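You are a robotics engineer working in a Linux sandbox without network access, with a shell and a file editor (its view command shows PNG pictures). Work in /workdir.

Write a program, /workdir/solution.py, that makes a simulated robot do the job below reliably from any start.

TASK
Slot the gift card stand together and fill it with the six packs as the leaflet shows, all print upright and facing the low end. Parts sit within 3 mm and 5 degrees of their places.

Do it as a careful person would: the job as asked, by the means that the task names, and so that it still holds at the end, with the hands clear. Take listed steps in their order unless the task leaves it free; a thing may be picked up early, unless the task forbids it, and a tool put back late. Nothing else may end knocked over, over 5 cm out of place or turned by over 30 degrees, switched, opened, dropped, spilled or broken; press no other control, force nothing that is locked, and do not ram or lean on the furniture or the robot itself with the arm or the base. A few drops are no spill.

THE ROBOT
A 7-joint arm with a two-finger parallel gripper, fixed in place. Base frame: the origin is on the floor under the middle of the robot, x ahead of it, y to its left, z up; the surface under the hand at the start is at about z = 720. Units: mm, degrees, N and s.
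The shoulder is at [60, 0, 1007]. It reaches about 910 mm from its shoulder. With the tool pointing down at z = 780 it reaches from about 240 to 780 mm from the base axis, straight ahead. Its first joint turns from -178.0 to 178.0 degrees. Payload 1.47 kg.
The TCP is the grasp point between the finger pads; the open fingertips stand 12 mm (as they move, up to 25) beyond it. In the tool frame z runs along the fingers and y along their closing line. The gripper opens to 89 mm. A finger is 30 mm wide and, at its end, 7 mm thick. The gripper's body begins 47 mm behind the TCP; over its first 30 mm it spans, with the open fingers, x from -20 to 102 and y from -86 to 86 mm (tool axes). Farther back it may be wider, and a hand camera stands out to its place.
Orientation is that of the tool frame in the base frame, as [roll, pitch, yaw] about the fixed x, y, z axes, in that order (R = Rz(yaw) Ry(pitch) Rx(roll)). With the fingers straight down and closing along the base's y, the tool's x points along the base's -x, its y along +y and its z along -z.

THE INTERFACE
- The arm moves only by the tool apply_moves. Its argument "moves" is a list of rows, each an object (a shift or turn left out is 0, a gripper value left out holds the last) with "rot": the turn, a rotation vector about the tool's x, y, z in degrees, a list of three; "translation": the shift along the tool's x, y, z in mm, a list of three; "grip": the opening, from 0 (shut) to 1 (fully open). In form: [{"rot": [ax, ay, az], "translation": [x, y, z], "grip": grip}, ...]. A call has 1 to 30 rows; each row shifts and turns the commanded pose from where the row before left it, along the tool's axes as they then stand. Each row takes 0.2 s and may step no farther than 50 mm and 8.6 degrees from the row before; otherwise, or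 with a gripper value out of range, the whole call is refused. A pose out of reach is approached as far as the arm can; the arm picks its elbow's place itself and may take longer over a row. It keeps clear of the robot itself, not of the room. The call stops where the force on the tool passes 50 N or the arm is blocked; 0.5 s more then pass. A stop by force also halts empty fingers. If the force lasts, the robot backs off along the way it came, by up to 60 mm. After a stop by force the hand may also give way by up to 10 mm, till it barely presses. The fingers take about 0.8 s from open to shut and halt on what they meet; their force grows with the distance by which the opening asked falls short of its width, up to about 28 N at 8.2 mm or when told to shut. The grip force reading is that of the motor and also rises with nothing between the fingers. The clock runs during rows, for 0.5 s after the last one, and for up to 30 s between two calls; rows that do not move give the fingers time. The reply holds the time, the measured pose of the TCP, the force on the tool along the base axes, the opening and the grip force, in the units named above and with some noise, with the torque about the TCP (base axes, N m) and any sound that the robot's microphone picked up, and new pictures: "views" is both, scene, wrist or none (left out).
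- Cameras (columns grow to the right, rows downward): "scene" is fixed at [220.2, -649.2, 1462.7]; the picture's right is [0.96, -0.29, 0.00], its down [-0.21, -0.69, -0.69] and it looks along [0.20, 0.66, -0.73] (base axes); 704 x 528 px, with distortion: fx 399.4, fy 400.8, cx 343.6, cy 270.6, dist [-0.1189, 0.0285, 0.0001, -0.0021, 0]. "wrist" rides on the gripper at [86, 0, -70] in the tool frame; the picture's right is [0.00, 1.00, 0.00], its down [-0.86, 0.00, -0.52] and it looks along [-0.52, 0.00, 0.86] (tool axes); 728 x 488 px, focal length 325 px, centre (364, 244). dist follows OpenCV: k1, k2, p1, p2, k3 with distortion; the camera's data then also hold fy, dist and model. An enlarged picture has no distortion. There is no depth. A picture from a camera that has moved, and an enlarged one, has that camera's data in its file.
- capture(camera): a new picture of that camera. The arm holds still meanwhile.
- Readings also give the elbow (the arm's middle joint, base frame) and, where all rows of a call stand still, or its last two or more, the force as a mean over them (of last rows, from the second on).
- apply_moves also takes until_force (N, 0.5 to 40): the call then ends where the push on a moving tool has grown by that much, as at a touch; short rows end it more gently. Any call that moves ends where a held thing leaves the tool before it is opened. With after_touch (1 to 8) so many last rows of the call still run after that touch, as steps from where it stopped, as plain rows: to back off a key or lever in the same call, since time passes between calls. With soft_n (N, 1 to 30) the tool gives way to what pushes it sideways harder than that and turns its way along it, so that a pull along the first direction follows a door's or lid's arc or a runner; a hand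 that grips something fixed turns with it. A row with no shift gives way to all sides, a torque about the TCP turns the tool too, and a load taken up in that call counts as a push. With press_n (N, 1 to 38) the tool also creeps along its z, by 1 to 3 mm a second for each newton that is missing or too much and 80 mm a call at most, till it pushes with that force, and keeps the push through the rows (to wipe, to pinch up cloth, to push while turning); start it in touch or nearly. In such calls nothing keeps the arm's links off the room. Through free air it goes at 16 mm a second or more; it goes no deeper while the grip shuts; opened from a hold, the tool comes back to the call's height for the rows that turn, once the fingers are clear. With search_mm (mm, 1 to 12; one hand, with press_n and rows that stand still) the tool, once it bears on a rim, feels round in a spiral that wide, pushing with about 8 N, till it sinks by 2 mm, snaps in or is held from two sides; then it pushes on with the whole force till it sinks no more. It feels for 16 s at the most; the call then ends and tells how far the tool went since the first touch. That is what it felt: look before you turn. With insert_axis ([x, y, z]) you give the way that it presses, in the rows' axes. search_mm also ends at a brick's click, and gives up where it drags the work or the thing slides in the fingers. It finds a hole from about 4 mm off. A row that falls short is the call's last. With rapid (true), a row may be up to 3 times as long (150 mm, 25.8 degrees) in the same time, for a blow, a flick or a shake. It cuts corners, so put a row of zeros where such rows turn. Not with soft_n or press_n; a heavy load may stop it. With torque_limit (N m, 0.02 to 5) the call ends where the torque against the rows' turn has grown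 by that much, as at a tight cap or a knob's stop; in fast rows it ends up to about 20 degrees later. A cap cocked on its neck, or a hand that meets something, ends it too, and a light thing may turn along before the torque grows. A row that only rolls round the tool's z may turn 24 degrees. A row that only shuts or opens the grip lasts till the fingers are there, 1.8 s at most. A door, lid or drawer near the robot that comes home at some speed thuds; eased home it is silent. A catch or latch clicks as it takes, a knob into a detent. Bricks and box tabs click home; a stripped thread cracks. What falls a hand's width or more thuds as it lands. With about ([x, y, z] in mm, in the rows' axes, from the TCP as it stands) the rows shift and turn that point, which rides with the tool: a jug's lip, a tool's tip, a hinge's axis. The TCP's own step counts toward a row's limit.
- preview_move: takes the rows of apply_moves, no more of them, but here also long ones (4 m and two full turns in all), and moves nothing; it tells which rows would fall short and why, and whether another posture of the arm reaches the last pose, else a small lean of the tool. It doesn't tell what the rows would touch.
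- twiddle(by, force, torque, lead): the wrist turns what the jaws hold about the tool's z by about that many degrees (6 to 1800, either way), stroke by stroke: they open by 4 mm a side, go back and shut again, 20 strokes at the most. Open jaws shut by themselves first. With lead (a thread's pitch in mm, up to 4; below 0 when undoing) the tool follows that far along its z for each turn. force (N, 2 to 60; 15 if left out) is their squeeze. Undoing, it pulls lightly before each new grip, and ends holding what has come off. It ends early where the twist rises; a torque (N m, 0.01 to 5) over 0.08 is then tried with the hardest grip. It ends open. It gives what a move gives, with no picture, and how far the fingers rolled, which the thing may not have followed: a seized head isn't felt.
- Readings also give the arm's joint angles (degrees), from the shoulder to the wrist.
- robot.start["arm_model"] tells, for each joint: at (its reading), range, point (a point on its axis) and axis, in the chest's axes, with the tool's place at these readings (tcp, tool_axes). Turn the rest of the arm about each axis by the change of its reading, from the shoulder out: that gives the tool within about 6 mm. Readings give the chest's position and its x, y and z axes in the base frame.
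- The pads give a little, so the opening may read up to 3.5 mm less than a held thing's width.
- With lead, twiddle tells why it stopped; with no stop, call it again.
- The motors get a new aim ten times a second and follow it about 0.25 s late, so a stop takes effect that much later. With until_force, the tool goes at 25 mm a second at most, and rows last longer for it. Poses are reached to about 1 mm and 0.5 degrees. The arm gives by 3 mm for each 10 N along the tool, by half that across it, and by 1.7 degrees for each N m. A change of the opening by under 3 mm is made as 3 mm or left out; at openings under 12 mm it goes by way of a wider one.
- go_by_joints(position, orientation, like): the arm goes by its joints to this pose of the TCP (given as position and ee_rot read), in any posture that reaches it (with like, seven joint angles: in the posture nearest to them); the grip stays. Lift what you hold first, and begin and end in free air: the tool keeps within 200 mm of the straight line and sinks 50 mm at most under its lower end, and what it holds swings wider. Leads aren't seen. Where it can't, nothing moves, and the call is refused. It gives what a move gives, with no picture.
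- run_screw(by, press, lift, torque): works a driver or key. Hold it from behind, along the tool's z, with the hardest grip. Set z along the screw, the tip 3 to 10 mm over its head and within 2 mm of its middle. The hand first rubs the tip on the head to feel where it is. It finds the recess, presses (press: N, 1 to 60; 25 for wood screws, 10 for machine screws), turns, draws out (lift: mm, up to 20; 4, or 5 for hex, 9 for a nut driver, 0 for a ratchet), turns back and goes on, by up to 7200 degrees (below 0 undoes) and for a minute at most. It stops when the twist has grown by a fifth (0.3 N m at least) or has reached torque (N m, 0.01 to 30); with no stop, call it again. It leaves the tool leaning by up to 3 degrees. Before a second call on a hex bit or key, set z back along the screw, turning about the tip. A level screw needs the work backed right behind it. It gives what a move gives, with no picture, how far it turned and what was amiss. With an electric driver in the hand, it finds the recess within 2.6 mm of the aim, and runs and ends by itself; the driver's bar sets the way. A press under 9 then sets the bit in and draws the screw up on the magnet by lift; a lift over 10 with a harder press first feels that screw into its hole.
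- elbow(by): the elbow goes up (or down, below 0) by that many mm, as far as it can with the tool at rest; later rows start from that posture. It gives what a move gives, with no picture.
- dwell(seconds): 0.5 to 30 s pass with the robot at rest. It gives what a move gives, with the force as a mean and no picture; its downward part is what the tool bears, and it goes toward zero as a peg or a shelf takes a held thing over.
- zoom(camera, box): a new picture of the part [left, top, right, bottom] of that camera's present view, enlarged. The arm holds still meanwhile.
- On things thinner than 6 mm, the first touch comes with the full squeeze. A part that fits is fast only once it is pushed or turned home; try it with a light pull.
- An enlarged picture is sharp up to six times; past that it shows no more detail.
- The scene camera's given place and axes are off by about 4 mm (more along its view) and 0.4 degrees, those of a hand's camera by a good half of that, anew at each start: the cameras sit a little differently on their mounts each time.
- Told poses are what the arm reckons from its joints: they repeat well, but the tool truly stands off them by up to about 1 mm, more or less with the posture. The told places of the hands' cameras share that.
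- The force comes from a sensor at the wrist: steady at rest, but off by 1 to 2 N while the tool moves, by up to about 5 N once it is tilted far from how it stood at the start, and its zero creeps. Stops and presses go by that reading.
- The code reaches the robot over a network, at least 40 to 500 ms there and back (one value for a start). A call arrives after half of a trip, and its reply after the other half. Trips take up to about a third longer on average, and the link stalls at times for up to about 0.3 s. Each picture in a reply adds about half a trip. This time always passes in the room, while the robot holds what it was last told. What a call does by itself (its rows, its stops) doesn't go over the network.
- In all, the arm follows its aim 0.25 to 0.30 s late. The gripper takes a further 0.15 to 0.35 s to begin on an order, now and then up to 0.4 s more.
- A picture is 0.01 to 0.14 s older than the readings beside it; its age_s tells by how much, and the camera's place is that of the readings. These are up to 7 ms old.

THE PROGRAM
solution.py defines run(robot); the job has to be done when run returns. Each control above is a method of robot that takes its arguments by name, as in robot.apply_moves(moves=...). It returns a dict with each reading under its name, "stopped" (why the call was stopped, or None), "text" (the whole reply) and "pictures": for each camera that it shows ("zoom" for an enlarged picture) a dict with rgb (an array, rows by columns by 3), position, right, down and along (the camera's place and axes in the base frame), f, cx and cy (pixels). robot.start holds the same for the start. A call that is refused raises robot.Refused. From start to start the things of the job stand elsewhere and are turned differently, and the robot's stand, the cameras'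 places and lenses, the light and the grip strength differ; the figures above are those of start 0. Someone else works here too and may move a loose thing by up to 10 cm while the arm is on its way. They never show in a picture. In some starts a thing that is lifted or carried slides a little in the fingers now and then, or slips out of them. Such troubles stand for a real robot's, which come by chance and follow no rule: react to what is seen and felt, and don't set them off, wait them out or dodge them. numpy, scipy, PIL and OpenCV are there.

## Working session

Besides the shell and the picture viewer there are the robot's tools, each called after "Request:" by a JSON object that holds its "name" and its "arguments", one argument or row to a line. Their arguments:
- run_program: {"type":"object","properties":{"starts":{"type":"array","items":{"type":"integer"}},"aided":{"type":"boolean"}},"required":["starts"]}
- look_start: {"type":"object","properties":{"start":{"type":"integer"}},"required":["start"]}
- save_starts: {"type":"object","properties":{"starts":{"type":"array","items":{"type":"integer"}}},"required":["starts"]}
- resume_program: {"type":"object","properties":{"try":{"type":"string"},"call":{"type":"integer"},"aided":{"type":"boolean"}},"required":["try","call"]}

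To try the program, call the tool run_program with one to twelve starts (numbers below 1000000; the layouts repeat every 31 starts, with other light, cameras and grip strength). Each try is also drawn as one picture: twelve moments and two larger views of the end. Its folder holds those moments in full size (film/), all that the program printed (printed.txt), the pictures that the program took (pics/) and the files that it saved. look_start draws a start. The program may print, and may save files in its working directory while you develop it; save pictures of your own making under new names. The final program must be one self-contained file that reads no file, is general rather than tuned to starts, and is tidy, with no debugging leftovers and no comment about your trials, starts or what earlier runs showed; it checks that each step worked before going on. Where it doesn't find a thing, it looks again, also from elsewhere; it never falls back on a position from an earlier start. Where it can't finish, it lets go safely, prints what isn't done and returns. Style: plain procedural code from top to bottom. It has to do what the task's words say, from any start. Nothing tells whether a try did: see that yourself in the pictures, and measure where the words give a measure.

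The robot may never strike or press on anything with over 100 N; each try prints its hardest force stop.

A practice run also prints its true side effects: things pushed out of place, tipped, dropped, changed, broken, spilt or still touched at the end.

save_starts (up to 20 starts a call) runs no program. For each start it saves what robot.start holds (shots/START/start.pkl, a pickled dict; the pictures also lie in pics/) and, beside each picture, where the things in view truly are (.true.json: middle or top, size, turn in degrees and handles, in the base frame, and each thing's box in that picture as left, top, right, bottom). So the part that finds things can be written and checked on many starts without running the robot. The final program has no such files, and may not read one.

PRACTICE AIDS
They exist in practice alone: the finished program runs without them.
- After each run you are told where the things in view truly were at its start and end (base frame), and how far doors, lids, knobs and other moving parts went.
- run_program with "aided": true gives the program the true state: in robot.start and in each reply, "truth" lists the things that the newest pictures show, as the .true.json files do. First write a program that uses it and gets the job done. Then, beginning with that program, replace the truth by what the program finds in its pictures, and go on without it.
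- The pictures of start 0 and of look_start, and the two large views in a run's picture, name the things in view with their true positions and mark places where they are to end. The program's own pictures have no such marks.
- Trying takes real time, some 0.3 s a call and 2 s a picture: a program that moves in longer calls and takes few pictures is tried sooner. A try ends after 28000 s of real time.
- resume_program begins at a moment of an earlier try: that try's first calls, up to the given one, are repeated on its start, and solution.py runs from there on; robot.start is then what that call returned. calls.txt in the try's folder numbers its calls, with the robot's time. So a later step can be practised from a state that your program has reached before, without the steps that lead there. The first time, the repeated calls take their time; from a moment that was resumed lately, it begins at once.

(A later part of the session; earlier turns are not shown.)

```bash
cd /workdir; cat src/h_plan.py src/i_move.py src/j_run.py src/z_trace.py
```

```text
# ---------------------------------------------------------------- choosing holds

def grasp(x, z, tilt, width, camera_turn=0, axes=np.eye(4), roll=0, spare=16):
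    """A hold with the fingertips at x, z of the given axes that leans towards +x by tilt.

    A hand that comes rolled sideways reaches farther, and the thing lines up with the fingers as they close.
    """
    tip = axes @ shift(x, 0, z) @ rot_y(180 + tilt) @ rot_z(camera_turn)
    rolled = tip @ shift(0, 0, -width / 2 * abs(sin(roll))) @ rot_x(roll)
    return SimpleNamespace(pose=backed(tip, tip_length(width)), taking=backed(rolled, tip_length(width)),
                           width=width, opening=min(89, width + spare))


def final_holds(name):
    """Holds that leave room for the hand in the stand, best first."""
    item = world[name]
    top = item.boxes[:, 1, 2].max()
    if item.kind == "pack":
        return [grasp(16 * cos(tilt) - 7, top - 24, tilt, 58, 180, rot_z(-90), spare=8 if item.placed else 16)
                for tilt in (20, 28, 12, 36, 45, 4)]
    if item.kind == "side":
        return [grasp(30, 78, tilt, 4) for tilt in (0, -10, -20)]
    if item.kind == "header":
        return [grasp(x, top - 36, tilt, 4, 180, rot_z(turn))
                for x, tilt in ((38, 15), (38, 25), (30, 11), (0, 18), (-10, 21)) for turn in (0, 180)]
    return [grasp(78.5 + 16 * cos(tilt), top - 4 - 16 * sin(tilt), tilt, 4, 0, rot_z(turn))
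            for turn in (0, 180) for tilt in (62, 55, 48, 40, 30)]


def other_holds(width, spare, depths, rolls):
    """Holds from all round a pack, across its thickness and across its width or its length."""
    axes, half = (rot_z(-90), 42.5) if width == 58 else (rot_y(90) @ rot_z(-90), 29)
    holds = []
    for tilt, camera_turn in product(range(-165, 181, 15), (180, 0)):
        x, z = np.clip([1.5 * sin(tilt), 1.5 * cos(tilt)], -1, 1)
        holds.append(grasp(12 * x, 19 * z, tilt, 18, camera_turn, spare=spare))
        shares = (0, 0.5, -0.5, 0.75, -0.75)[:1 + 2 * len(depths)]
        for share, depth, roll in product(shares, depths, rolls) if abs(z) < 0.5 else product([0], depths, [0]):
            across = np.sign(x) * (16 * abs(cos(tilt)) + 9 - depth) * (abs(x) > 0.5)
            if depth - width * abs(sin(roll)) > 3.5:
                holds.append(grasp(across, (half - 23.5) * z + share * half, tilt, width, camera_turn, axes, roll, spare))
    return holds


def entry(name):
    """How far above its place a part is clear of what it goes into."""
    return {"side": 14, "header": 64, "divider": 64, "front": 36, "pack": 44}[world[name].kind]


def waiting_pose(name, goal):
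    """Where a part waits before it goes in: above its place and towards the low end."""
    away = -16 * world["base"].pose[:3, 1] * (world[name].kind not in ("side", "header"))
    return shift(*away) @ raised(goal, entry(name) + 14)


def room_to_hold(tool, hold, others):
    """The room that the hand has to come to this pose, close and lift, or to do the same backwards."""
    if tool[2, 2] > -cos(66):
        return -np.inf
    room = min(gap_between(solids(tool, hand_boxes(opening)), others) for opening in (hold.width, hold.opening))
    poses = [backed(tool, 55), backed(tool, 25), tool, raised(tool, 35)]
    return min(room, clearance(poses, hold.opening, others)) if room > 0.8 else room


def room_to_fit(name, goal, hold, others):
    tool = goal @ hold.pose
    poses = [waiting_pose(name, tool), raised(tool, entry(name)), tool, backed(tool, 45)]
    return clearance(poses, hold.width + (4 if world[name].kind == "pack" else 10), others)


def is_new(name, tool):
    """Whether this tool pose has not yet been tried in vain on the part."""
    return all(norm((tool - tried)[:3, 3]) > 3 or norm(turn_of(inv(tried) @ tool)) > 3 for tried in world[name].tried)


def plan_fit(name, pose, others, at_stand, margins=(3, 0.8)):
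    """The hold and the goal that take the part from this pose straight into its place, or None."""
    place = world["base"].pose @ PLACES[name]
    goals = [place, place @ rot_z(180)] if world[name].kind in ("divider", "front") else [place]
    for margin, hold, goal in product(margins, final_holds(name), goals):
        if (is_new(name, pose @ hold.taking) and room_to_hold(pose @ hold.taking, hold, others) > margin
                and room_to_fit(name, goal, hold, at_stand) > 0.8):
            return hold, goal
    return None


def resting_poses(name, shunned):
    """Poses in which a pack can stand or lie on the board, away from the shunned points, the handiest first."""
    others, standing = obstacles([name]), obstacles([name, "board"])
    ranked, spots = [], []
    for u, v in product(range(-340, 341, 20), range(-120, 121, 20)):
        pose = world["board"].pose @ shift(u, v, 0)
        if abs(u) > 170 and gap_between(solids(pose, box(36, 36, (2, 90))[None]), others) > 0.5:
            room = gap_between(solids(pose, box(70, 70, (2, 90))[None]), standing)
            room -= sum(max(0, 180 - norm(pose[:2, 3] - point[:2])) for point in shunned)
            ranked.append((abs(norm(pose[:2, 3] - state.shoulder[:2]) - 470) - 4 * room, pose))
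    for _, pose in sorted(ranked, key=lambda entry: entry[0]):
        if all(norm((pose - spot)[:3, 3]) > 60 for spot in spots):
            spots.append(pose)
    rests = [shift(0, 0, 42.5), shift(0, 0, 9) @ rot_z(180) @ rot_x(-90), shift(0, 0, 9) @ rot_x(90)]
    yaws = sorted(range(-150, 181, 30), key=abs)
    poses = [spot @ rot_z(yaw) @ rest for rest, spot, yaw in product(rests, spots[:8], yaws)]
    return [pose for pose in poses if gap_between(solids(raised(pose, 5), world[name].boxes), others) > 4.5]


def usable_holds(name, pose, others, tight=True):
    """The holds that can take a pack at this pose, roomy and upright ones first; tight ones if there are no others."""
    families = [(58, 16, [16], [0]), (58, 9, [16, 12, 8], [0, 7, -7, 12, -12]), (85, 4, [16, 12, 8], [0, 7, -7])]
    for family in families if tight else families[:1]:
        rooms = [(room_to_hold(pose @ hold.taking, hold, others), hold) for hold in other_holds(*family)]
        rooms.sort(key=lambda entry: 4 * (pose @ entry[1].pose)[2, 2] - min(entry[0], 3))
        holds = [hold for room, hold in rooms if room > 0.8 and is_new(name, pose @ hold.taking)]
        if holds:
            return holds[:60]
    return []


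def built(without):
    """The obstacles as they will be once the stand is built, with some extra room round its panels."""
    walls = [solids(place_of(panel), world[panel].boxes + [[-5], [5]]) for panel in PANELS]
    return joined(walls + [obstacles(PANELS + tuple(without))])


def plan_aside(name, shunned=(), anywhere=False):
    """The hold and the resting pose that begin the shortest chain of moves which takes a pack into its place.

    Where there is no such chain, it gives None or, if told so, any move into the open.
    """
    others, later, at_stand = obstacles([name]), built([name]), obstacles(PANELS + (name,))
    rests, unused = resting_poses(name, shunned), other_holds(58, 16, [16], [0])
    carried = [(hold, None) for hold in usable_holds(name, world[name].pose, others)]
    any_move = None

    def suits(hold, rest):
        return room_to_hold(rest @ hold.pose, hold, others) > 1 and is_new(name, rest @ hold.pose)

    for _ in range(3):
        reached, left = [], []
        for rest in rests:
            move = next((first or (hold, rest) for hold, first in carried if suits(hold, rest)), None)
            if move and plan_fit(name, rest, later, at_stand, [3]):
                return move
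            any_move = any_move or move
            (reached if move else left).append((rest, move))
        others, rests = later, [rest for rest, _ in left]
        firsts = [next((move for rest, move in reached if suits(hold, rest)), None) for hold in unused]
        carried = [(hold, first) for hold, first in zip(unused, firsts) if first]
        unused = [hold for hold, first in zip(unused, firsts) if not first]
    return any_move if anywhere else None


def in_the_way(name):
    """The loose packs that keep the hand from the part or from its place, the likeliest first."""
    item = world[name]
    loose = [other for other in PACKS if other != name and not world[other].placed and world[other].pose is not None]
    loose.sort(key=lambda other: min(norm((world[other].pose - pose)[:3, 3]) for pose in (item.pose, place_of(name))))

    def ways_without(names):
        others = obstacles([name] + names)
        if item.kind != "pack":
            return bool(plan_fit(name, item.pose, others, others))
        fitting = [hold for hold in final_holds(name) if room_to_fit(name, place_of(name), hold, others) > 0.8]
        taking = usable_holds(name, item.pose, others, False)
        return len(fitting) + len(taking) + bool(taking or usable_holds(name, item.pose, others))

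    ways = ways_without([])
    singly = [other for other in loose[:3] if ways_without([other]) > ways]
    return singly or (loose[:3] if ways_without(loose) > ways else [])
# ---------------------------------------------------------------- taking and placing

def take_hold(item, width):
    """Closes on the thing; from then on it moves with the tool. False where the fingers found something else."""
    set_opening(max(0, width - 7))
    state.opening = width
    trace("  gripped", state.reading["grip_width"], state.reading["gripper_force"])
    if not width - 3.6 < state.reading["grip_width"] < width + 2.5:
        return False
    in_hand = inv(state.tool) @ item.pose
    closing = in_hand[1, :3] * (abs(in_hand[1, :3]) == abs(in_hand[1, :3]).max())
    square = np.cross(in_hand[:3, :3] @ closing / norm(closing), (0, 1, 0))
    pads = np.array([0, 0, tip_length(width) - 12])
    item.in_hand = shift(*pads) @ frame(turn=np.degrees(square)) @ shift(*-pads) @ in_hand
    item.in_hand[1, 3] -= apply(item.in_hand, corners_of(item).mean(0))[1]
    item.pivot = apply(inv(item.in_hand), pads)
    item.pose = state.tool @ item.in_hand
    item.placed = False
    state.held = item
    return True


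def let_go():
    """Opens a little and draws the fingers out."""
    if state.held:
        state.held.pivot = np.zeros(3)
    state.held = None
    set_opening(min(89, state.opening + 10))
    trace("  released", forces())
    slide(backed(state.tool, 45), 5)


def take(name, hold):
    """Comes to the part and grips it. False where it was not there or is turned otherwise than planned."""
    item = world[name]
    leaning = item.placed and item.kind == "side"
    set_opening(min(89, hold.opening + (12 + 4 * norm(misplacement(name)) if leaning else 0)))
    if not travel(backed(item.pose @ hold.taking, 55)):
        item.tried.append(item.pose @ hold.taking)
        return False
    before = item.pose
    views = [picture()]
    ranges = (5, 5, 3, 3, 3, 4) if item.kind == "pack" else (1.5, 2.5, 0, 2, 0, 1)
    clarity = locate(item, views, ranges, (0.7, 0.7, 0.3, 0.3, 0.1, 0.3))
    trace("  standoff", clarity, moved(before, item.pose))
    if clarity < 0.5:
        item.pose = before
        slide(backed(state.tool, 40))
        refind(name)
        return False
    if item.kind == "pack":
        read_print(name, views)
    if norm(turn_of(inv(before) @ item.pose)) > 45:
        return False
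    goal = (place_of(name) if leaning else item.pose) @ hold.taking
    slide(backed(goal, 40))
    if not slide(goal, 3, until_force=5) or not take_hold(item, hold.width):
        trace("  PICK FAILED", err(goal), forces())
        item.tried.append(item.pose @ hold.taking)
        let_go()
        refind(name)
        return False
    item.taken_from = item.pose
    return True


def set_down(goal):
    """Stands the held thing at the goal and lets go. Where it lands on a holder's rim, it tries a little to the side."""
    item = state.held
    if slipped():
        return False
    item.tried.append(goal @ inv(item.in_hand))
    if not travel(raised(goal, 30) @ inv(item.in_hand)) or not check_hold():
        return False
    height = 22
    for side in (0, 1, -1, 2, -2):
        down = goal @ shift(0, side, 0) @ inv(item.in_hand)
        slide(raised(down, height), 5, until_force=4)
        slide(raised(down, -1), 1.7, until_force=4)
        trace("  set down", err(goal @ inv(item.in_hand)), forces())
        if slipped():
            return False
        height = item.pose[2, 3] - goal[2, 3] + 6
        if height < 13:
            let_go()
            item.pose = goal
            return True
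        slide(raised(state.tool, 6))
    return False


def come_over_stand(name, local):
    """Brings the held part to its waiting pose, after a look from above the stand's top."""
    item, base = state.held, world["base"]
    for _ in range(3):
        waiting = waiting_pose(name, base.pose @ local)
        top = max(apply(part.pose, corners_of(part))[:, 2].max() for part in world.values() if part.placed or part is base)
        rise = top + 12 - apply(waiting, corners_of(item))[:, 2].min()
        if not any(travel(raised(waiting, max(0, height)) @ inv(item.in_hand)) for height in (rise, rise / 2, 0)):
            return False
        view, before = check_hold(), base.pose
        if not view or not (check_base([view]) or refind_base()):
            return False
        if norm(base.pose[:3, 3] - before[:3, 3]) < 8:
            return travel(waiting_pose(name, base.pose @ local) @ inv(item.in_hand))
    return False


def notch_offset(local):
    """How far the side panels' notches for a cross panel stand off their places, in the base's frame."""
    notch = (local[1, 3], 0, local[2, 3] + 48)
    return np.mean([apply(inv(world["base"].pose) @ world[side].pose, notch) - apply(PLACES[side], notch)
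                    for side in PANELS[:2]], 0)[:2]


def slots_meet(poses):
    """Lowers the header step by step. False at the first load, before that can push a side panel over."""
    loads = []
    for pose in poses:
        slide(pose)
        loads.append(np.array([state.reading["contact_force"][2], state.tool[:3, 1] @ state.reading["ft_torque"] / 0.07]))
        if norm(loads[-1] - loads[0]) > 1.6:
            trace("  RIM", len(loads), loads[-1] - loads[0])
            return False
    return True


def sink(name, goal):
    """Lowers the held part from above its place, and feels for the way in where it lands on a rim."""
    item, axes = state.held, world["base"].pose[:3, :3]
    ahead = -1.2 if item.kind == "divider" else 0

    def tool_at(height, x=0, y=0):
        return shift(*axes @ (x, y, height)) @ goal @ inv(item.in_hand)

    def height():
        return item.pose[2, 3] - goal[2, 3]

    slide(tool_at(entry(name) + 12, 0, ahead), 5, until_force=6)
    slide(tool_at(entry(name) + 2, 0, ahead), 5, until_force=6)
    trace("  hover", err(tool_at(entry(name) + 2, 0, ahead)), forces())
    for x in {"side": [0], "pack": [0], "header": [0, 2.5, -2.5]}.get(item.kind, [0, 3, -3, 6, -6, 9]):
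        if x:
            slide(raised(state.aim, 5), 2.5)
            slide(tool_at(height(), x, ahead), 2.5, until_force=6)
        if item.kind == "header" and not (slide(tool_at(45, x), 2.3, until_force=6)
                                          and slots_meet([tool_at(h, x) for h in np.arange(45, 34, -1.5)])):
            continue
        if not ahead or slide(tool_at(22, x, ahead), 2.2, until_force=6):
            low = tool_at(min(17, height()), x)
            follow(between(state.aim, low, 2.3) + between(low, tool_at(0.3, x), 2.3), until_force=6)
        trace("  down", x, err(tool_at(0)), forces())
        if item.kind == "side" and height() > 3 and not slipped():
            note(state.robot.apply_moves(moves=[{}] * 3, press_n=8, search_mm=4, insert_axis=(-state.tool[2, :3]).tolist()))
            trace("  searched", err(tool_at(0)), forces())
        if slipped() or height() < entry(name) / 2 - 9:
            return


def insert(name, goal):
    """Lowers the held part into its place and lets go."""
    item, base = state.held, world["base"]
    local = inv(base.pose) @ goal
    if not come_over_stand(name, local):
        return False
    for offset in ((0, 0), (0, 0), (1.5, -1.2), (-1.5, 1.2)):
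        view = check_hold()
        if not view or not check_base([view]):
            return False
        if item.kind == "header" and not all(measure(side, [view]) > 0.3 and in_place(side) for side in PANELS[:2]):
            return False
        aim = np.add(offset, (0, 0) if item.kind == "side" else (0, 1) if item.kind == "pack" else notch_offset(local))
        sink(name, base.pose @ shift(*aim, 0) @ local)
        if not check_hold():
            return False
        above = (apply(item.pose, corners_of(item)) - apply(base.pose @ local, corners_of(item)))[:, 2].max()
        trace("  above", above)
        if above < {"side": 4, "front": 9, "pack": 12}.get(item.kind, 22):
            let_go()
            item.placed = True
            return True
        slide(raised(state.aim, entry(name) + 14 - item.pose[2, 3] + (base.pose @ local)[2, 3]), 3)
    return False


def carry(name, hold, put):
    """Takes the part to where put leaves it. Failing that, it puts it back, or looks for it where it has slipped out."""
    item = world[name]
    height = entry(name) + 12 if item.placed else 35
    if not take(name, hold):
        return False
    slide(raised(state.tool, height), 5)
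    for _ in range(2):
        if put():
            return True
        if set_down(item.taken_from):
            break
    else:
        trace("  LOST", name, forces())
        if not slipped():
            slide(raised(state.tool, TABLE - state.tool[2, 3]), 5, until_force=3)
        let_go()
    refind(name)
    return False


def nudge(name, hold):
    """Shifts a part that sits off centre in the stand; the header takes leaning side panels along."""
    item, way = world[name], misplacement(name)
    item.nudges += 1
    trace("NUDGE", name, way)
    if take(name, hold):
        slide(shift(*way[:2], 0.5) @ state.tool, 0.7, until_force=6)
        let_go()
        item.placed = True
# ---------------------------------------------------------------- the job

def move_aside(name, plan):
    """Tries to move a pack as planned. False where there is no plan."""
    trace("ASIDE", name, plan and held_as(world[name].pose, plan[0]), plan and moved(world["board"].pose, plan[1]))
    if plan:
        carry(name, plan[0], lambda: set_down(plan[1]))
    return bool(plan)


def make_way(name):
    """Moves the pack itself to where it can be taken better, or else one that is in the part's way."""
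    item = world[name]
    if item.kind == "pack" and move_aside(name, plan_aside(name)):
        return True
    for other in in_the_way(name):
        if move_aside(other, plan_aside(other, [item.pose[:3, 3], world[other].pose[:3, 3]], True)):
            return True
    return item.kind == "pack" and not item.placed and len(item.tried) < 8 and move_aside(name, plan_aside(name, (), True))


def work_on(name):
    """Takes one step towards getting the part into its place. False where there is none to take."""
    item = world[name]
    if item.pose is None:
        return refind(name) or refind(name)
    others = obstacles([name])
    plan = plan_fit(name, item.pose, others, others)
    trace("PART", name, plan and held_as(item.pose, plan[0]))
    if not plan:
        return make_way(name)
    if item.kind in ("header", "pack") and in_place(name, 7):
        nudge(name, plan[0])
    elif not carry(name, plan[0], lambda: insert(name, plan[1])):
        return True
    check_stand([name] if item.kind == "pack" else {name, *PANELS[:3]})
    return True


def next_part(hopeless):
    """The first part that is not yet in the stand, or not well enough."""
    for name in PANELS + PACKS:
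        item = world[name]
        if item.kind in ("header", "pack"):
            within = 2 if item.nudges < 3 else 7
        else:
            within = 7 if world["header"].placed else 3
        if name not in hopeless and not in_place(name, within):
            return name
    return None


def run(robot):
    state.robot, state.arm, state.held, state.opening = robot, robot.start["arm_model"], None, 89
    state.chest = shift(*robot.start["chest position"])
    state.shoulder = apply(state.chest, state.arm["point"][0])
    state.mount, state.grey = np.eye(4), np.zeros(3, np.float32)
    world.clear()
    note(robot.start)
    state.whole_view = make_view(robot.start["pictures"]["wrist"], state.tool, 89)
    if not (find_kit() and calibrate()):
        print("Not done: the stand's base was not found.")
        return
    survey()
    for name in PACKS * 2:
        if world[name].pose is not None and not usable_holds(name, world[name].pose, built(PACKS), False):
            make_way(name)
    hopeless = []
    for _ in range(60):
        if not next_part(hopeless):
            check_stand(PANELS + PACKS)
        name = next_part(hopeless)
        if name and not work_on(name):
            hopeless.append(name)
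        if not name or name in hopeless and not world[name].placed:
            break
    slide(raised(state.tool, max(0, TABLE + 300 - state.tool[2, 3])), 20, until_force=10)
    missing = [name for name in PANELS + PACKS if not in_place(name)]
    print("Not in place: " + ", ".join(missing) if missing else "The stand is built and filled.")


import pickle, copy, time as _time
_log = []; _ABORT = 1100
def trace(*a):
    def f(x):
        if isinstance(x, (float, np.floating)): return f"{x:.2f}"
        if isinstance(x, np.ndarray): return "[" + " ".join(f"{v:g}" for v in x.ravel().round(2)) + "]"
        return str(x)
    _log.append(f"{state.reading['t']:6.1f} #{_count[0]} " + " ".join(f(x) for x in a))
def off(name, ref):
    T = inv(ref) @ world[name].pose
    return f"{T[:3,3].round(1).tolist()} {turn_of(T).round(1).tolist()}"
def moved(a, b):
    T = inv(a) @ b
    return f"{T[:3,3].round(1).tolist()} {turn_of(T).round(1).tolist()}"
def held_as(pose, hold):
    t = pose @ hold.pose
    return f"w{hold.width} z{hold.pose[:3,2].round(2).tolist()} cam{hold.pose[:3,0].round(1).tolist()} plumb{np.degrees(np.arccos(-t[2,2])):.0f}"
def err(goal):
    B = world['base'].pose[:3, :3]
    return f"e{(B.T @ (state.tool[:3,3] - goal[:3,3])).round(1).tolist()} r{(B.T @ turn_of(state.tool @ inv(goal))).round(1).tolist()}"
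def forces():
    r = state.reading; B = world['base'].pose[:3, :3]
    return f"F{(B.T @ r.get('mean force', r['contact_force'])).round(1).tolist()} T{(B.T @ r['ft_torque']).round(2).tolist()} w{r['grip_width']} {'STOP' if r['stopped'] else ''}"
_count = [0]; _shots = {}; _spent = {}; _calls = []
class _Wrap:
    def __init__(s, r): s._r = r; s.start = r.start; s.Refused = r.Refused
    def __getattr__(s, n):
        def call(**k):
            t0 = _time.time(); out = getattr(s._r, n)(**k); _count[0] += 1; _spent[n] = _spent.get(n, 0) + _time.time() - t0
            if n != 'zoom':
                _calls.append(dict(n=_count[0], name=n, args=k, joints=out.get('joint angles'), at=out.get('position'), rot=out.get('ee_rot'), t=out.get('t'), text=out['text'][:600], held=state.held is not None))
                if _ABORT and out.get('joint angles') and (out['joint angles'][5] < -50 or _count[0] > _ABORT): raise SystemError('abort')
            if n == 'zoom':
                _shots[_count[0]] = dict(tool=state.tool.copy(), mount=state.mount.copy(), grey=state.grey, width=state.reading['grip_width'], truth=out.get('truth'),
                    world={a: dict(vars(b)) for a, b in copy.deepcopy(world).items()}, held=[a for a, b in world.items() if b is state.held])
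            elif out.get('stopped') or 'reach' in out['text'] or 'sound' in out['text'] or 'heard' in out['text']:
                _log.append(f"       #{_count[0]} {n}: " + ' | '.join(l for l in out['text'].split('\n') if not l.startswith(('t:','position','ee_rot','contact','mean f','ft_','grip','joint','elbow:','chest')))[:150])
            return out
        return call
_run = run
def run(robot):
    t = _time.time()
    try:
        _run(_Wrap(robot))
    except Exception:
        import traceback; _log.append(traceback.format_exc()); print('CRASH')
    open('log.txt', 'w').write('\n'.join(_log) + '\n'); pickle.dump(_shots, open('shots.pkl', 'wb')); pickle.dump((robot.start['arm_model'], _calls), open('calls.pkl', 'wb'))
    print('real', round(_time.time() - t), {a: round(b) for a, b in _spent.items()})
```

```bash
cd /workdir; cat src/d_vision.py src/f_survey.py
```

```text
# ---------------------------------------------------------------- pictures

def make_view(data, tool, opening):
    told = np.eye(4)
    told[:3] = np.c_[data["right"], data["down"], data["along"], data["position"]]
    image = cv2.GaussianBlur(data["rgb"].astype(np.float32), (0, 0), 0.8) + 8
    return SimpleNamespace(told=told, f=data["f"], centre=np.array([data["cx"], data["cy"]]), image=image,
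                           light=np.log(image), size=np.array(image.shape[1::-1]), maps={},
                           hand=solids(tool, hand_boxes(opening)[:10]))


def enlarged(middle, half):
    reply = state.robot.zoom(camera="wrist", box=np.r_[middle - half, middle + half].round().astype(int).tolist())
    return make_view(reply["pictures"]["zoom"], state.tool, max(0, state.reading["grip_width"]))


def picture(points=None):
    """A wrist picture, enlarged round the points if there are any."""
    whole = state.whole_view
    middle = half = whole.size / 2
    if points is not None:
        seen = apply(inv(state.tool @ CAMERA @ state.mount), points)
        pixels = np.clip(whole.centre + whole.f * seen[:, :2] / np.maximum(seen[:, 2:], 10), 0, whole.size)
        half = half * np.clip(((np.ptp(pixels, axis=0) + 50) / whole.size).max(), 0.2, 1)
        middle = np.clip((pixels.min(0) + pixels.max(0)) / 2, half, whole.size - half)
    return enlarged(middle, half)


def eye(view):
    return view.told @ state.mount


def project(view, points):
    """Pixels of points that are given in the camera's own frame."""
    return view.centre + view.f * points[..., :2] / np.maximum(points[..., 2:], 1)


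def in_picture(view, pixels, border=0):
    return ((pixels > border) & (pixels < view.size - border)).all(-1)


def read(image, pixels):
    """The image's values at the pixels, zero outside it."""
    flat = np.clip(pixels.reshape(-1, 2) - 0.5, -5, 5000).astype(np.float32)
    values = np.concatenate([cv2.remap(image, flat[None, k:k + 30000], None, cv2.INTER_LINEAR)[0]
                             for k in range(0, len(flat), 30000)])
    return values.reshape(pixels.shape[:-1] + image.shape[2:])


def blocked(start, points, group, grow=0.0):
    """Which of the points the solids hide from start."""
    centres, axes, half = group
    origin = np.einsum("bi,bij->bj", start - centres, axes)
    rays = np.einsum("pi,bij->pbj", points - start, axes) + 1e-9
    low, high = (-half - grow - origin) / rays, (half + grow - origin) / rays
    enter, leave = np.minimum(low, high).max(2), np.maximum(low, high).min(2)
    return ((enter < leave) & (leave > 0) & (enter < 1)).any(1)


def hidden(view, item, points):
    """Which of these room points other things or the hand hide."""
    others = [solids(other.pose, other.boxes) for other in world.values()
              if other is not item and other.pose is not None and other.kind not in ("board", "room")]
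    behind_hand = blocked(eye(view)[:3, 3], points, view.hand, 0 if item is state.held else 0.8)
    return behind_hand | blocked(eye(view)[:3, 3], points, joined(others), 0.8) if others else behind_hand


# ---------------------------------------------------------------- fitting edges

def edge_samples(view, item):
    """Visible points on the thing's edges in its own frame, and the edges' normals in the picture."""
    to_camera = inv(eye(view)) @ item.pose
    starts, spans = item.edges[:, 0], item.edges[:, 1] - item.edges[:, 0]
    lengths = norm(spans, axis=1)
    distances = norm(apply(to_camera, starts + spans / 2), axis=1)
    counts = np.clip(lengths * view.f / distances / 6, 2, 50).astype(int)
    index = np.repeat(np.arange(len(counts)), counts)
    share = np.concatenate([(np.arange(count) + 0.5) / count for count in counts])
    points = starts[index] + spans[index] * (0.5 + (share - 0.5) * (1 - 2 / lengths[index]))[:, None]
    seen = apply(to_camera, points)
    pixels = project(view, seen)
    along = project(view, apply(to_camera, points + 0.1 * spans[index] / lengths[index, None])) - pixels
    keep = in_picture(view, pixels, 4) & (seen[:, 2] > 15) & (norm(along, axis=1) * seen[:, 2] > 0.015 * view.f)
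    points, along = points[keep], along[keep]
    placed = apply(item.pose, points)
    keep = ~hidden(view, item, placed) & ~blocked(eye(view)[:3, 3], placed, solids(item.pose, item.boxes), -0.02)
    return points[keep], along[keep, ::-1] * (1, -1) / norm(along[keep], axis=1, keepdims=True)


def edge_strength(view, pixels, normals, blur):
    """How clearly the picture has edges with these normals at these pixels, from 0 to 1."""
    if blur not in view.maps:
        dx, dy = (cv2.Sobel(view.light, -1, *order, scale=1 / 8) for order in ((1, 0), (0, 1)))
        doubled = np.dstack([(dx * dx - dy * dy).sum(2), 2 * (dx * dy).sum(2)])
        view.maps[blur] = cv2.GaussianBlur(doubled / (norm(doubled, axis=2, keepdims=True) + 0.002), (0, 0), blur)
    wanted = np.c_[normals[:, 0] ** 2 - normals[:, 1] ** 2, 2 * normals[:, 0] * normals[:, 1]]
    return np.maximum(0, (read(view.maps[blur], pixels) * wanted).sum(-1))


def edge_offsets(view, pixels, normals, radius):
    """How far along each normal the likeliest edge lies, and how steep it is."""
    steps = np.arange(-radius - 1, radius + 1.01, 0.5)
    line = pixels[:, None] + normals[:, None] * steps[:, None]
    profile = sum(read(view.image, line + side * normals[:, None, ::-1] * (1, -1)) for side in (-2, 0, 2))
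    slope = norm((profile[:, 2:] - profile[:, :-2]) / (profile.mean(1, keepdims=True) + 1), axis=2)
    before, middle, after = slope[:, :-2], slope[:, 1:-1], slope[:, 2:]
    steps = steps[2:-2]
    merit = ((middle >= before) & (middle >= after)) * np.sqrt(middle) * np.exp(-0.5 * (steps / radius) ** 2)
    best = np.arange(len(pixels)), merit.argmax(1)
    fine = 0.25 * (before - after)[best] / ((before - 2 * middle + after)[best] - 1e-6)
    return steps[best[1]] + np.clip(fine, -0.5, 0.5), middle[best] * (merit[best] > 0)


def pixel_slopes(view, item, points, normals):
    """Pixels, depths, and the change along the normals per mm and degree of the thing and of the camera."""
    to_camera = inv(eye(view)) @ item.pose
    seen = apply(to_camera, points)
    pull = np.c_[normals, -(normals * seen[:, :2]).sum(1) / seen[:, 2]] * view.f / seen[:, 2:]
    own = pull @ to_camera[:3, :3]
    return (project(view, seen), seen[:, 2], np.c_[own, np.radians(np.cross(points - item.pivot, own))],
            -np.c_[pull, np.radians(np.cross(seen, pull))])


def nudged(item, changes):
    """The thing's pose after each row of shifts and turns about its pivot."""
    return item.pose @ shift(*item.pivot) @ frames(changes) @ shift(*-item.pivot)


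def refine(items, views, spread, radii=(3, 2, 2), mount_spread=1e-4):
    """Moves the things, and the camera on its mount, so that their edges meet those in the pictures."""
    stiffness = 1 / np.concatenate([np.broadcast_to(s, 6) for s in [spread] * len(items) + [mount_spread]]).clip(1e-4) ** 2
    moved = np.zeros(len(stiffness))
    for radius in radii:
        rows, offsets, noises = [np.zeros((0, len(moved)))], [[]], [[]]
        for (k, item), view in product(enumerate(items), views):
            points, normals = edge_samples(view, item)
            if len(points):
                pixels, depths, own, camera = pixel_slopes(view, item, points, normals)
                offset, slope = edge_offsets(view, pixels, normals, radius)
                row = np.zeros((len(points), len(moved)))
                row[:, 6 * k:6 * k + 6], row[:, -6:] = own, camera
                found = slope > 0.025
                rows.append(row[found])
                offsets.append(offset[found])
                noises.append(np.hypot(np.maximum(0.5, radius / 5), 0.2 * view.f / depths[found]))
        rows, offsets, noises = np.vstack(rows), np.concatenate(offsets), np.concatenate(noises)
        step = np.zeros(len(moved))
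        for _ in range(6):
            weighted = rows.T / (noises ** 2 + (offsets - rows @ step) ** 2) / 2
            step = np.linalg.solve(weighted @ rows + np.diag(stiffness), weighted @ offsets - stiffness * moved)
        moved += step
        for k, item in enumerate(items):
            item.pose = nudged(item, step[None, 6 * k:6 * k + 6])[0]
        state.mount = state.mount @ frame(*step[-6:].reshape(2, 3))


def weighted_samples(item, views, ranges):
    """Edge samples of each view, weighted by how much they tell about the shifts and turns in the ranges."""
    samples = [(view, *edge_samples(view, item)) for view in views]
    samples = [sample for sample in samples if len(sample[1])]
    slopes = [pixel_slopes(view, item, points, normals)[2] * ranges for view, points, normals in samples]
    spread = inv(sum(slope.T @ slope for slope in slopes) + 100 * np.eye(6))
    weights = [((slope @ spread) * slope).sum(1) ** 0.5 for slope in slopes]
    total = sum(weight.sum() for weight in weights) + 0.2
    return [(*sample, weight / total) for sample, weight in zip(samples, weights)]


def support(item, views, ranges=(3, 3, 3, 2, 2, 2)):
    """How well the pictures show the thing's edges where it is taken to be, from 0 to 1."""
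    return sum(edge_strength(view, pixel_slopes(view, item, points, normals)[0], normals, 0.7) @ weights
               for view, points, normals, weights in weighted_samples(item, views, ranges))


def locate(item, views, ranges, slack=(0.5, 0.5, 0.5, 0.3, 0.3, 0.3), budget=6000):
    """Searches the ranges (shifts and turns in the thing's own frame) for its edges. Returns the support.

    The pose that the thing was taken to have wins unless another is clearly better.
    """
    ranges = np.array(ranges, float)
    samples = weighted_samples(item, views, ranges)
    if not samples:
        return 0.0
    rates = np.sqrt(sum(weights @ pixel_slopes(view, item, *rest)[2] ** 2 for view, *rest, weights in samples))
    for blur in (1, 1.5, 2, 3, 4, 6, 9, 13):
        counts = 2 * np.round(ranges * rates / (1.5 * blur)).astype(int) + 1
        if counts.prod() <= budget:
            break
    changes = np.array(list(product(*(np.linspace(-r, r, n) * (n > 1) for r, n in zip(ranges, counts)))))
    poses = nudged(item, changes)
    scores = np.zeros(len(poses))
    for (view, points, normals, weights), first in product(samples, range(0, len(poses), 2000)):
        every = 1 + len(points) // 300
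        to_camera = inv(eye(view)) @ poses[first:first + 2000]
        seen = points[::every] @ to_camera[:, :3, :3].transpose(0, 2, 1) + to_camera[:, None, :3, 3]
        strengths = edge_strength(view, project(view, seen), normals[::every], blur)
        scores[first:first + 2000] += strengths @ weights[::every] * every
    refine([item], views, np.maximum(ranges / 6, slack))
    results = [(support(item, views, ranges) + 0.06, item.pose)]
    while len(results) < 4 and scores.max() > 0:
        best = scores.argmax()
        scores[norm((changes - changes[best]) * rates, axis=1) < 2.5 * blur] = 0
        item.pose = poses[best]
        refine([item], views, np.maximum(ranges / 2, slack), [r for r in (13, 9, 6, 4, 3) if r <= 2 * blur + 1] + [2, 2])
        results.append((support(item, views, ranges), item.pose))
    item.pose = max(results, key=lambda result: result[0])[1]
    return support(item, views, ranges)


# ---------------------------------------------------------------- looking round

# Two rounds of views: the spot on the board, and the side and the pitch from which to look at it.
ROUNDS = ([(200, -40, 35, 28), (-120, 60, 40, 28), (-330, 40, 40, 28),
           (-330, 40, -40, 28), (-120, 60, -40, 28), (200, -40, -35, 28)],
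          [(330, 60, 0, 10), (60, -120, -70, 20), (60, 160, -70, 20), (-150, 170, 0, 10),
           (-400, -80, 0, 10), (-380, 160, 70, 20), (-180, -120, 70, 20)])


def view_pose(target, azimuth, pitch, distance):
    """The tool pose whose camera sees the target clear of the fingers, looking that way and that far from plumb."""
    pose = rot_z(azimuth) @ rot_y(203 - pitch)
    ray = apply(rot_z(azimuth) @ rot_y(-pitch), (0, 0, -distance))
    pose[:3, 3] = target - ray - pose[:3, :3] @ CAMERA[:3, 3]
    return pose


def look_at(target, side, pitch, distance):
    """Points the camera at the target, as nearly as it can from that many degrees beside the robot's line to it."""
    azimuth = heading(target - state.shoulder) + side
    changes = sorted(product(range(-60, 61, 15), (0, -10, 10, 20), (0, 60, 140)),
                     key=lambda change: abs(change[0]) + 1.5 * abs(change[1]) + change[2] / 3)
    poses = [view_pose(target, azimuth + turn, pitch + lean, distance + back) for turn, lean, back in changes]
    joints, reached = inverse(poses)
    others = obstacles()
    for pose, angles in zip(np.array(poses)[reached], joints[reached]):
        if abs(angles[6]) < 168 and room_along([pose], [angles], state.opening, others, state.held) > 25:
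            if travel(pose):
                return True
    return False


def views_of(point, sides, pitch=28, distance=400, points=None):
    return [picture(points) for side in sides if look_at(point, side, pitch, distance)]


def find_kit():
    """Looks down from high up until the board shows, and puts board, base and panels into the world."""
    world["table"] = block("room", box(2000, 2000, (0, TABLE + 280)), np.eye(4))
    views, clarity = [], 0
    slide(raised(state.tool, max(0, 1120 - state.tool[2, 3])), 30)
    for azimuth in (-10, 40, -55, 85, 15):
        goal = view_pose(apply(shift(*state.shoulder[:2], 0) @ rot_z(azimuth), (560, 0, TABLE)), azimuth - 25, 20, 640)
        if not swing(inverse(goal)[0][0]):
            travel(goal)
        views.append(picture())
        if len(views) > 1:
            balance_white(views)
            clarity, pose = find_board(views)
            trace("board", clarity)
            if clarity > 0.35:
                break
    if clarity < 0.2:
        return False
    centre = pose[:3, 3]
    view = min(views, key=lambda v: norm(project(v, apply(inv(eye(v)), centre)) - v.size * (0.5, 0.35)))
    base = world["base"] = stand_base()
    fits = []
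    for turn in (0, 180):
        base.pose = pose @ rot_z(turn) @ shift(0, 0, 16)
        fits.append((locate(base, [view], (30, 30, 0, 0, 0, 5)), base.pose, pose @ rot_z(turn)))
    trace("base", [round(fit[0], 2) for fit in fits])
    _, base.pose, pose = max(fits, key=lambda fit: fit[0])
    world["board"] = kit_board()
    world["board"].pose = pose
    world["table"].boxes = box(2000, 2000, (TABLE - 100, TABLE))[None]
    world["unseen"] = block("room", box(700, 400, (0, 165)), pose)
    world["behind"] = block("room", box(700, (200, 700), (0, 270)), pose)
    return True


def calibrate():
    """Finds how the camera sits on its mount from pictures of the base from several sides."""
    base = world["base"]
    views, seen = [], []
    for side, pitch in ((-70, 22), (-20, 45), (110, 20), (60, 38), (20, 12)):
        if look_at(apply(base.pose, (0, 0, 20)), side, pitch, 290):
            view = picture(apply(base.pose, corners_of(base) * 1.25))
            if locate(base, [view], (24, 24, 8, 0, 0, 3)) > 0.55 or find_base([view]):
                views.append(view)
                seen.append(inv(eye(view)) @ base.pose)
    if len(views) < 3:
        return False
    points = corners_of(base)

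    def misfit(values):
        mount, pose = frames(values.reshape(2, 6))
        errors = [apply(view.told @ mount @ local, points) - apply(base.pose @ pose, points)
                  for view, local in zip(views, seen)]
        return np.r_[np.ravel(errors), values[:6] / (4, 4, 6, 0.3, 0.3, 0.3)]

    state.mount, pose = frames(least_squares(misfit, np.zeros(12), loss="cauchy", f_scale=2).x.reshape(2, 6))
    base.pose = levelled(base.pose @ pose)
    refine([base], views, (3, 3, 3, 0.05, 0.05, 1), (4, 3, 2, 2), (3, 3, 3, 0.4, 0.4, 0.4))
    trace("mount", state.mount[:3, 3].round(1), turn_of(state.mount).round(2), len(views), support(base, views))
    return support(base, views) > 0.55


def levelled(pose):
    return shift(*pose[:3, 3]) @ rot_z(heading(pose[:2, 0]))


def find_base(views):
    """Searches widely for a base that is no longer where it was."""
    base = world["base"]
    before = base.pose
    if locate(base, views[:2], (110, 110, 0, 0, 0, 35), (1, 1, 2, 0.3, 0.3, 1), 60000) > 0.55:
        return True
    base.pose = before
    return False


def overview(spots=ROUNDS[0]):
    """Pictures of the whole board and the table round it."""
    return [view for u, v, side, pitch in spots
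            for view in views_of(apply(world["board"].pose, (u, v, 20)), [side], pitch, 420)]


def survey():
    """Finds the board exactly, and the panels, the leaflet and the packs."""
    board, base = world["board"], world["base"]
    board.pose[2, 3] = base.pose[2, 3] - 16
    views = overview()
    for name in RACK:
        world[name] = (side_panel() if "side" in name else cross_panel("header", 152, 40) if name == "header"
                       else cross_panel("front", 36, 12) if name == "front" else cross_panel("divider", 64, 40))
    kit = kit_as_delivered()
    fits = []
    for kit.pose in (board.pose, base.pose @ shift(0, 0, -16)):
        fits.append((locate(kit, views, (35, 25, 0, 0, 0, 2.5), (1, 1, 0, 0, 0, 0.3), 12000), kit.pose))
    trace("kit", [round(float(fit[0]), 2) for fit in fits])
    board.pose = max(fits, key=lambda fit: fit[0])[1]
    for name in RACK:
        world[name].pose = board.pose @ rack_place(name)
    for name in RACK:
        locate(world[name], views, (4, 1, 0, 0, 0, 0), (1, 0.5, 0, 0.3, 0, 0.3))
    del world["unseen"]
    sheet = world["leaflet"] = leaflet()
    sheet.pose = board.pose @ shift(-200, 260, -4)
    if locate(sheet, views[1:5], (160, 80, 0, 0, 0, 20), (1, 1, 1, 0.5, 0.1, 0.5), 40000) > 0.45:
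        world["behind"].boxes[0, 0, 1] = 330
    else:
        del world["leaflet"]
    trace("leaflet", support(sheet, views), (inv(board.pose) @ sheet.pose)[:3, 3].round(), turn_of(inv(board.pose) @ sheet.pose).round(1))
    for name in PACKS:
        world[name] = block("pack", box(29, 9, 42.5))
    find_packs(PACKS, views)


def find_packs(names, views):
    """Finds those of the packs anew that the pictures do not show where they were."""
    for name in names:
        item = world[name]
        if item.pose is not None and locate(item, views, (3, 3, 2, 2, 2, 3)) < 0.55:
            item.pose = None
    for name in names:
        item = world[name]
        if item.pose is None:
            item.placed = item.label_seen = False
            clarity = find_by_colour(name, views)
            if clarity < 0.4:
                item.pose = None
            trace("  found", name, clarity, item.pose is not None and off(name, world["board"].pose))
    for name in names:
        if world[name].pose is not None and not world[name].label_seen:
            read_print(name, views)
```

```bash
cd /workdir; cat dev/hd.py dev/off.py dev/lg.sh dev/ev.sh dev/tl.py; ls dev
```

```text
from off import *
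import tl
run=sys.argv[1]; a,b=int(sys.argv[2]),int(sys.argv[3]); ims=[]
for n in nums(run):
    if not a<=n<=b: continue
    v=restore(run,n); it=state.held
    if it is None: continue
    c=apply(it.pose,corners_of(it).mean(0)); B=world['base'].pose
    nm={'header':'header','side':'side','divider':'divider','front':'front','pack':'pack'}[it.kind]
    ts=[t for t in v.truth if nm in t['name']]
    if not ts: continue
    t=min(ts,key=lambda t:norm(t['centre']-c))
    tb=[x for x in v.truth if 'stand base' in x['name']]
    print(n,'true-est',(B[:3,:3].T@(t['centre']-c)).round(1),'yaw',t['yaw'],'tilt',t['tilt'],'z',t['foot_top_z'],'est tilt',turn_of(inv(B)@it.pose).round(1),'base',tb and (B[:3,:3].T@(tb[0]['centre']-B[:3,3]))[:2].round(1))
import sys,glob,json,pickle,time,numpy as np,cv2,os
sys.path.insert(0,'/workdir/dev')
import util
ns={}
for f in sorted(glob.glob('/workdir/src/[a-w]_*.py')): exec(compile(open(f).read(),f,'exec'),ns)
ns['trace']=lambda *a:print(*a); ns['off']=lambda n,r:desc(inv(r)@world[n].pose)
exec('import pickle'+open('/workdir/src/z_trace.py').read().split('_count = [0]')[0].split('import pickle')[1].replace('def trace','def _trace'),ns)
globals().update({k:v for k,v in ns.items() if not k.startswith('__')})
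def init(n=0):
    st=pickle.load(open(f'/workdir/shots/{n}/start.pkl','rb'))
    state.arm=st['arm_model']; state.held=None; state.opening=89; state.mount=np.eye(4); state.grey=np.zeros(3)
    state.chest=shift(*st['chest position']); state.shoulder=apply(state.chest,state.arm['point'][0]); world.clear(); return st
def loadview(f,opening=89):
    c=util.load(f); told=np.eye(4); told[:3]=np.c_[c['right'],c['down'],c['along'],c['position']]
    v=make_view(c,told@inv(CAMERA),opening); v.rgb=c['rgb']; v.name=os.path.basename(f); return v
def draw(v,items=None,k=1.0):
    im=cv2.resize(np.ascontiguousarray(v.rgb[:,:,::-1]),None,fx=k,fy=k,interpolation=cv2.INTER_CUBIC)
    for it in items or [t for t in world.values() if t.pose is not None and len(t.edges)]:
        P,N=edge_samples(v,it)
        if len(P):
            for x,y in project(v,apply(inv(eye(v))@it.pose,P))*k: cv2.circle(im,(int(x),int(y)),1 if k>=1.5 else 0,(0,255,255) if it.kind!='pack' else (255,255,255),-1)
    return im
def show(ims,cols=2,out='/workdir/dev/a.png',rot=True):
    h=max(i.shape[0] for i in ims);w=max(i.shape[1] for i in ims)
    M=np.zeros(((len(ims)+cols-1)//cols*h,cols*w,3),np.uint8)
    for k,i in enumerate(ims): M[k//cols*h:k//cols*h+i.shape[0],k%cols*w:k%cols*w+i.shape[1]]=i[::-1,::-1] if rot else i
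    cv2.imwrite(out,M)
def desc(T): return np.r_[T[:3,3],turn_of(T)].round(2).tolist()
def ortho(v,pose,xr,yr,s):
    X,Y=np.meshgrid(np.arange(xr[0],xr[1],1/s),np.arange(yr[1],yr[0],-1/s))
    return read(np.ascontiguousarray(v.rgb[:,:,::-1]),project(v,apply(inv(eye(v))@pose,np.dstack([X,Y,0*X]))))
_cache={}
def restore(run,num):
    """state as it was when call num (a zoom) was taken"""
    d=min(glob.glob(f'/workdir/runs/{run}*'),key=len)
    if d not in _cache: _cache[d]=(pickle.load(open(d+'/shots.pkl','rb')),sorted(glob.glob(d+'/pics/*zoom.png'),key=lambda f:int(os.path.basename(f).split('_')[0])))
    shots,fs=_cache[d]; keys=sorted(shots); sh=shots[num]; f=fs[keys.index(num)]
    if not hasattr(state,'arm'): init(int(d.split('start')[1])%31)
    import copy
    world.clear(); world.update({k:SimpleNamespace(**copy.deepcopy(v)) for k,v in sh['world'].items()})
    state.mount=sh['mount'].copy(); state.tool=sh['tool']; state.grey=sh['grey']; state.held=world[sh['held'][0]] if sh['held'] else None
    state.reading={'grip_width':sh['width'],'t':0}; state.opening=sh['width']
    c=util.load(f); v=make_view(c,sh['tool'],max(0,sh['width'])); v.rgb=c['rgb']; v.truth=sh['truth']; v.name=os.path.basename(f); return v
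def nums(run): 
    d=min(glob.glob(f'/workdir/runs/{run}*'),key=len); return sorted(pickle.load(open(d+'/shots.pkl','rb')))
#!/bin/bash
# compact log: lg.sh run [from-call] [to-call]
awk -v a=${2:-0} -v b=${3:-9999} '{n=$2; if ($1 ~ /^#/) n=$1; sub("#","",n); if (n+0>=a && n+0<=b || $0 !~ /#/) print}' /workdir/runs/$1/log.txt | grep -vE "^ *[0-9.]+ #[0-9]+   (base 0.[6-9]|hover|released)" | sed -E 's/apply_moves: stopped in row ([0-9]+): the force on the tool changed.*/touch r\1/; s/ +/ /g; s/, /,/g; s/-0\.0([],])/0\1/g; s/\.0([],])/\1/g' | cut -c1-${W:-150}
#!/bin/bash
# only the unusual lines
/workdir/dev/lg.sh "$@" | grep -vE "hold 0.[6-9].* \[-?[01](\.[0-9])?,-?[01](\.[0-9])?,-?[01](\.[0-9])?\] \[-?[01](\.[0-9])?,-?[01](\.[0-9])?,-?[01](\.[0-9])?\]|standoff 0.[6-9].* \[-?[012](\.[0-9])?,-?[012](\.[0-9])?,-?[012](\.[0-9])?\] \[|gripped (4|58|18)\.[01]|above [0-3]\.|above -|down e\[[^]]*,-?[0-2](\.[0-9])?\] r.* $|placed .* 0.[5-9].* \[-?[01](\.[0-9])?,-?[012](\.[0-9])?,-?[01](\.[0-9])?\] \[-?[01](\.[0-9])?,-?[01](\.[0-9])?,-?[012](\.[0-9])?\]|print .* 0 True|touch r" | sed -E 's/ r\[[^]]*\] F/ F/; s/ T\[[^]]*\]//; s/ z\[[^]]*\] cam\[[^]]*\]//'
"""true offsets (base frame) of the parts in the stand, over a run"""
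from off import *
import q4
def offsets(truth):
    b=[t for t in truth if t['name']=='stepped stand base']
    if not b: return {}
    B=shift(*b[0]['centre'][:2],745)@rot_z(b[0]['yaw']); out={}
    for name,pl in PLACES.items():
        kind='pack' if name in PACKS else name.split()[-1]; h={'pack':0,'side':60,'header':76,'divider':32,'front':18}[kind]
        c=apply(pl,(0,0,h))
        for t in truth:
            if t['name']==q4.NAMES[kind]:
                d=apply(inv(B),t['centre'])-c
                if norm(d)<9: out[name]=(d,t['tilt'])
    return out
if __name__=='__main__':
  run=sys.argv[1]; shots=pickle.load(open(glob.glob(f'../runs/{run}*')[0]+'/shots.pkl','rb')); last=''
  for n in sorted(shots):
    o=offsets(shots[n]['truth'] or [])
    s=' '.join(f"{''.join(w[0] for w in k.split()) if k in PANELS else k[:2].upper()}({d[0]:.0f},{d[1]:.0f}{'/'+str(t) if t else ''})".replace('-0','0') for k,(d,t) in o.items() if len(sys.argv)<3 or any(a in k for a in sys.argv[2:]))
    if s and s!=last: print(n,shots[n]['held'],s); last=s
a.png
b.png
build.py
c.png
col.py
common.py
efit.py
ev.sh
f1.py
f2.py
fake.py
fin.py
g_panels_old.py
h1.py
h10.py
h11.py
h12.py
h13.py
h14.py
h15.py
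h2.py
h3.py
h4.py
h5.py
h6.py
h7.py
h8.py
h9.py
hd.py
hv.py
jh.py
leaf.py
lg.py
lg.sh
m0.png
m1.png
mk.sh
mont.py
mount10.pkl
mount5.pkl
o1.py
off.py
p0.txt
p1.txt
plan.py
q.py
q2.py
q3.py
q4.py
q5.py
q6.py
q7.py
q8.py
q9.py
solution_014.py
survey.py
survey.txt
survey2.py
sv.py
svall.sh
t1.py
t2.py
t3.py
t4.py
t5.py
tl.py
util.py
v1.py
v2.py
v3.py
v4.py
v5.py
v6.py
views.pkl
```

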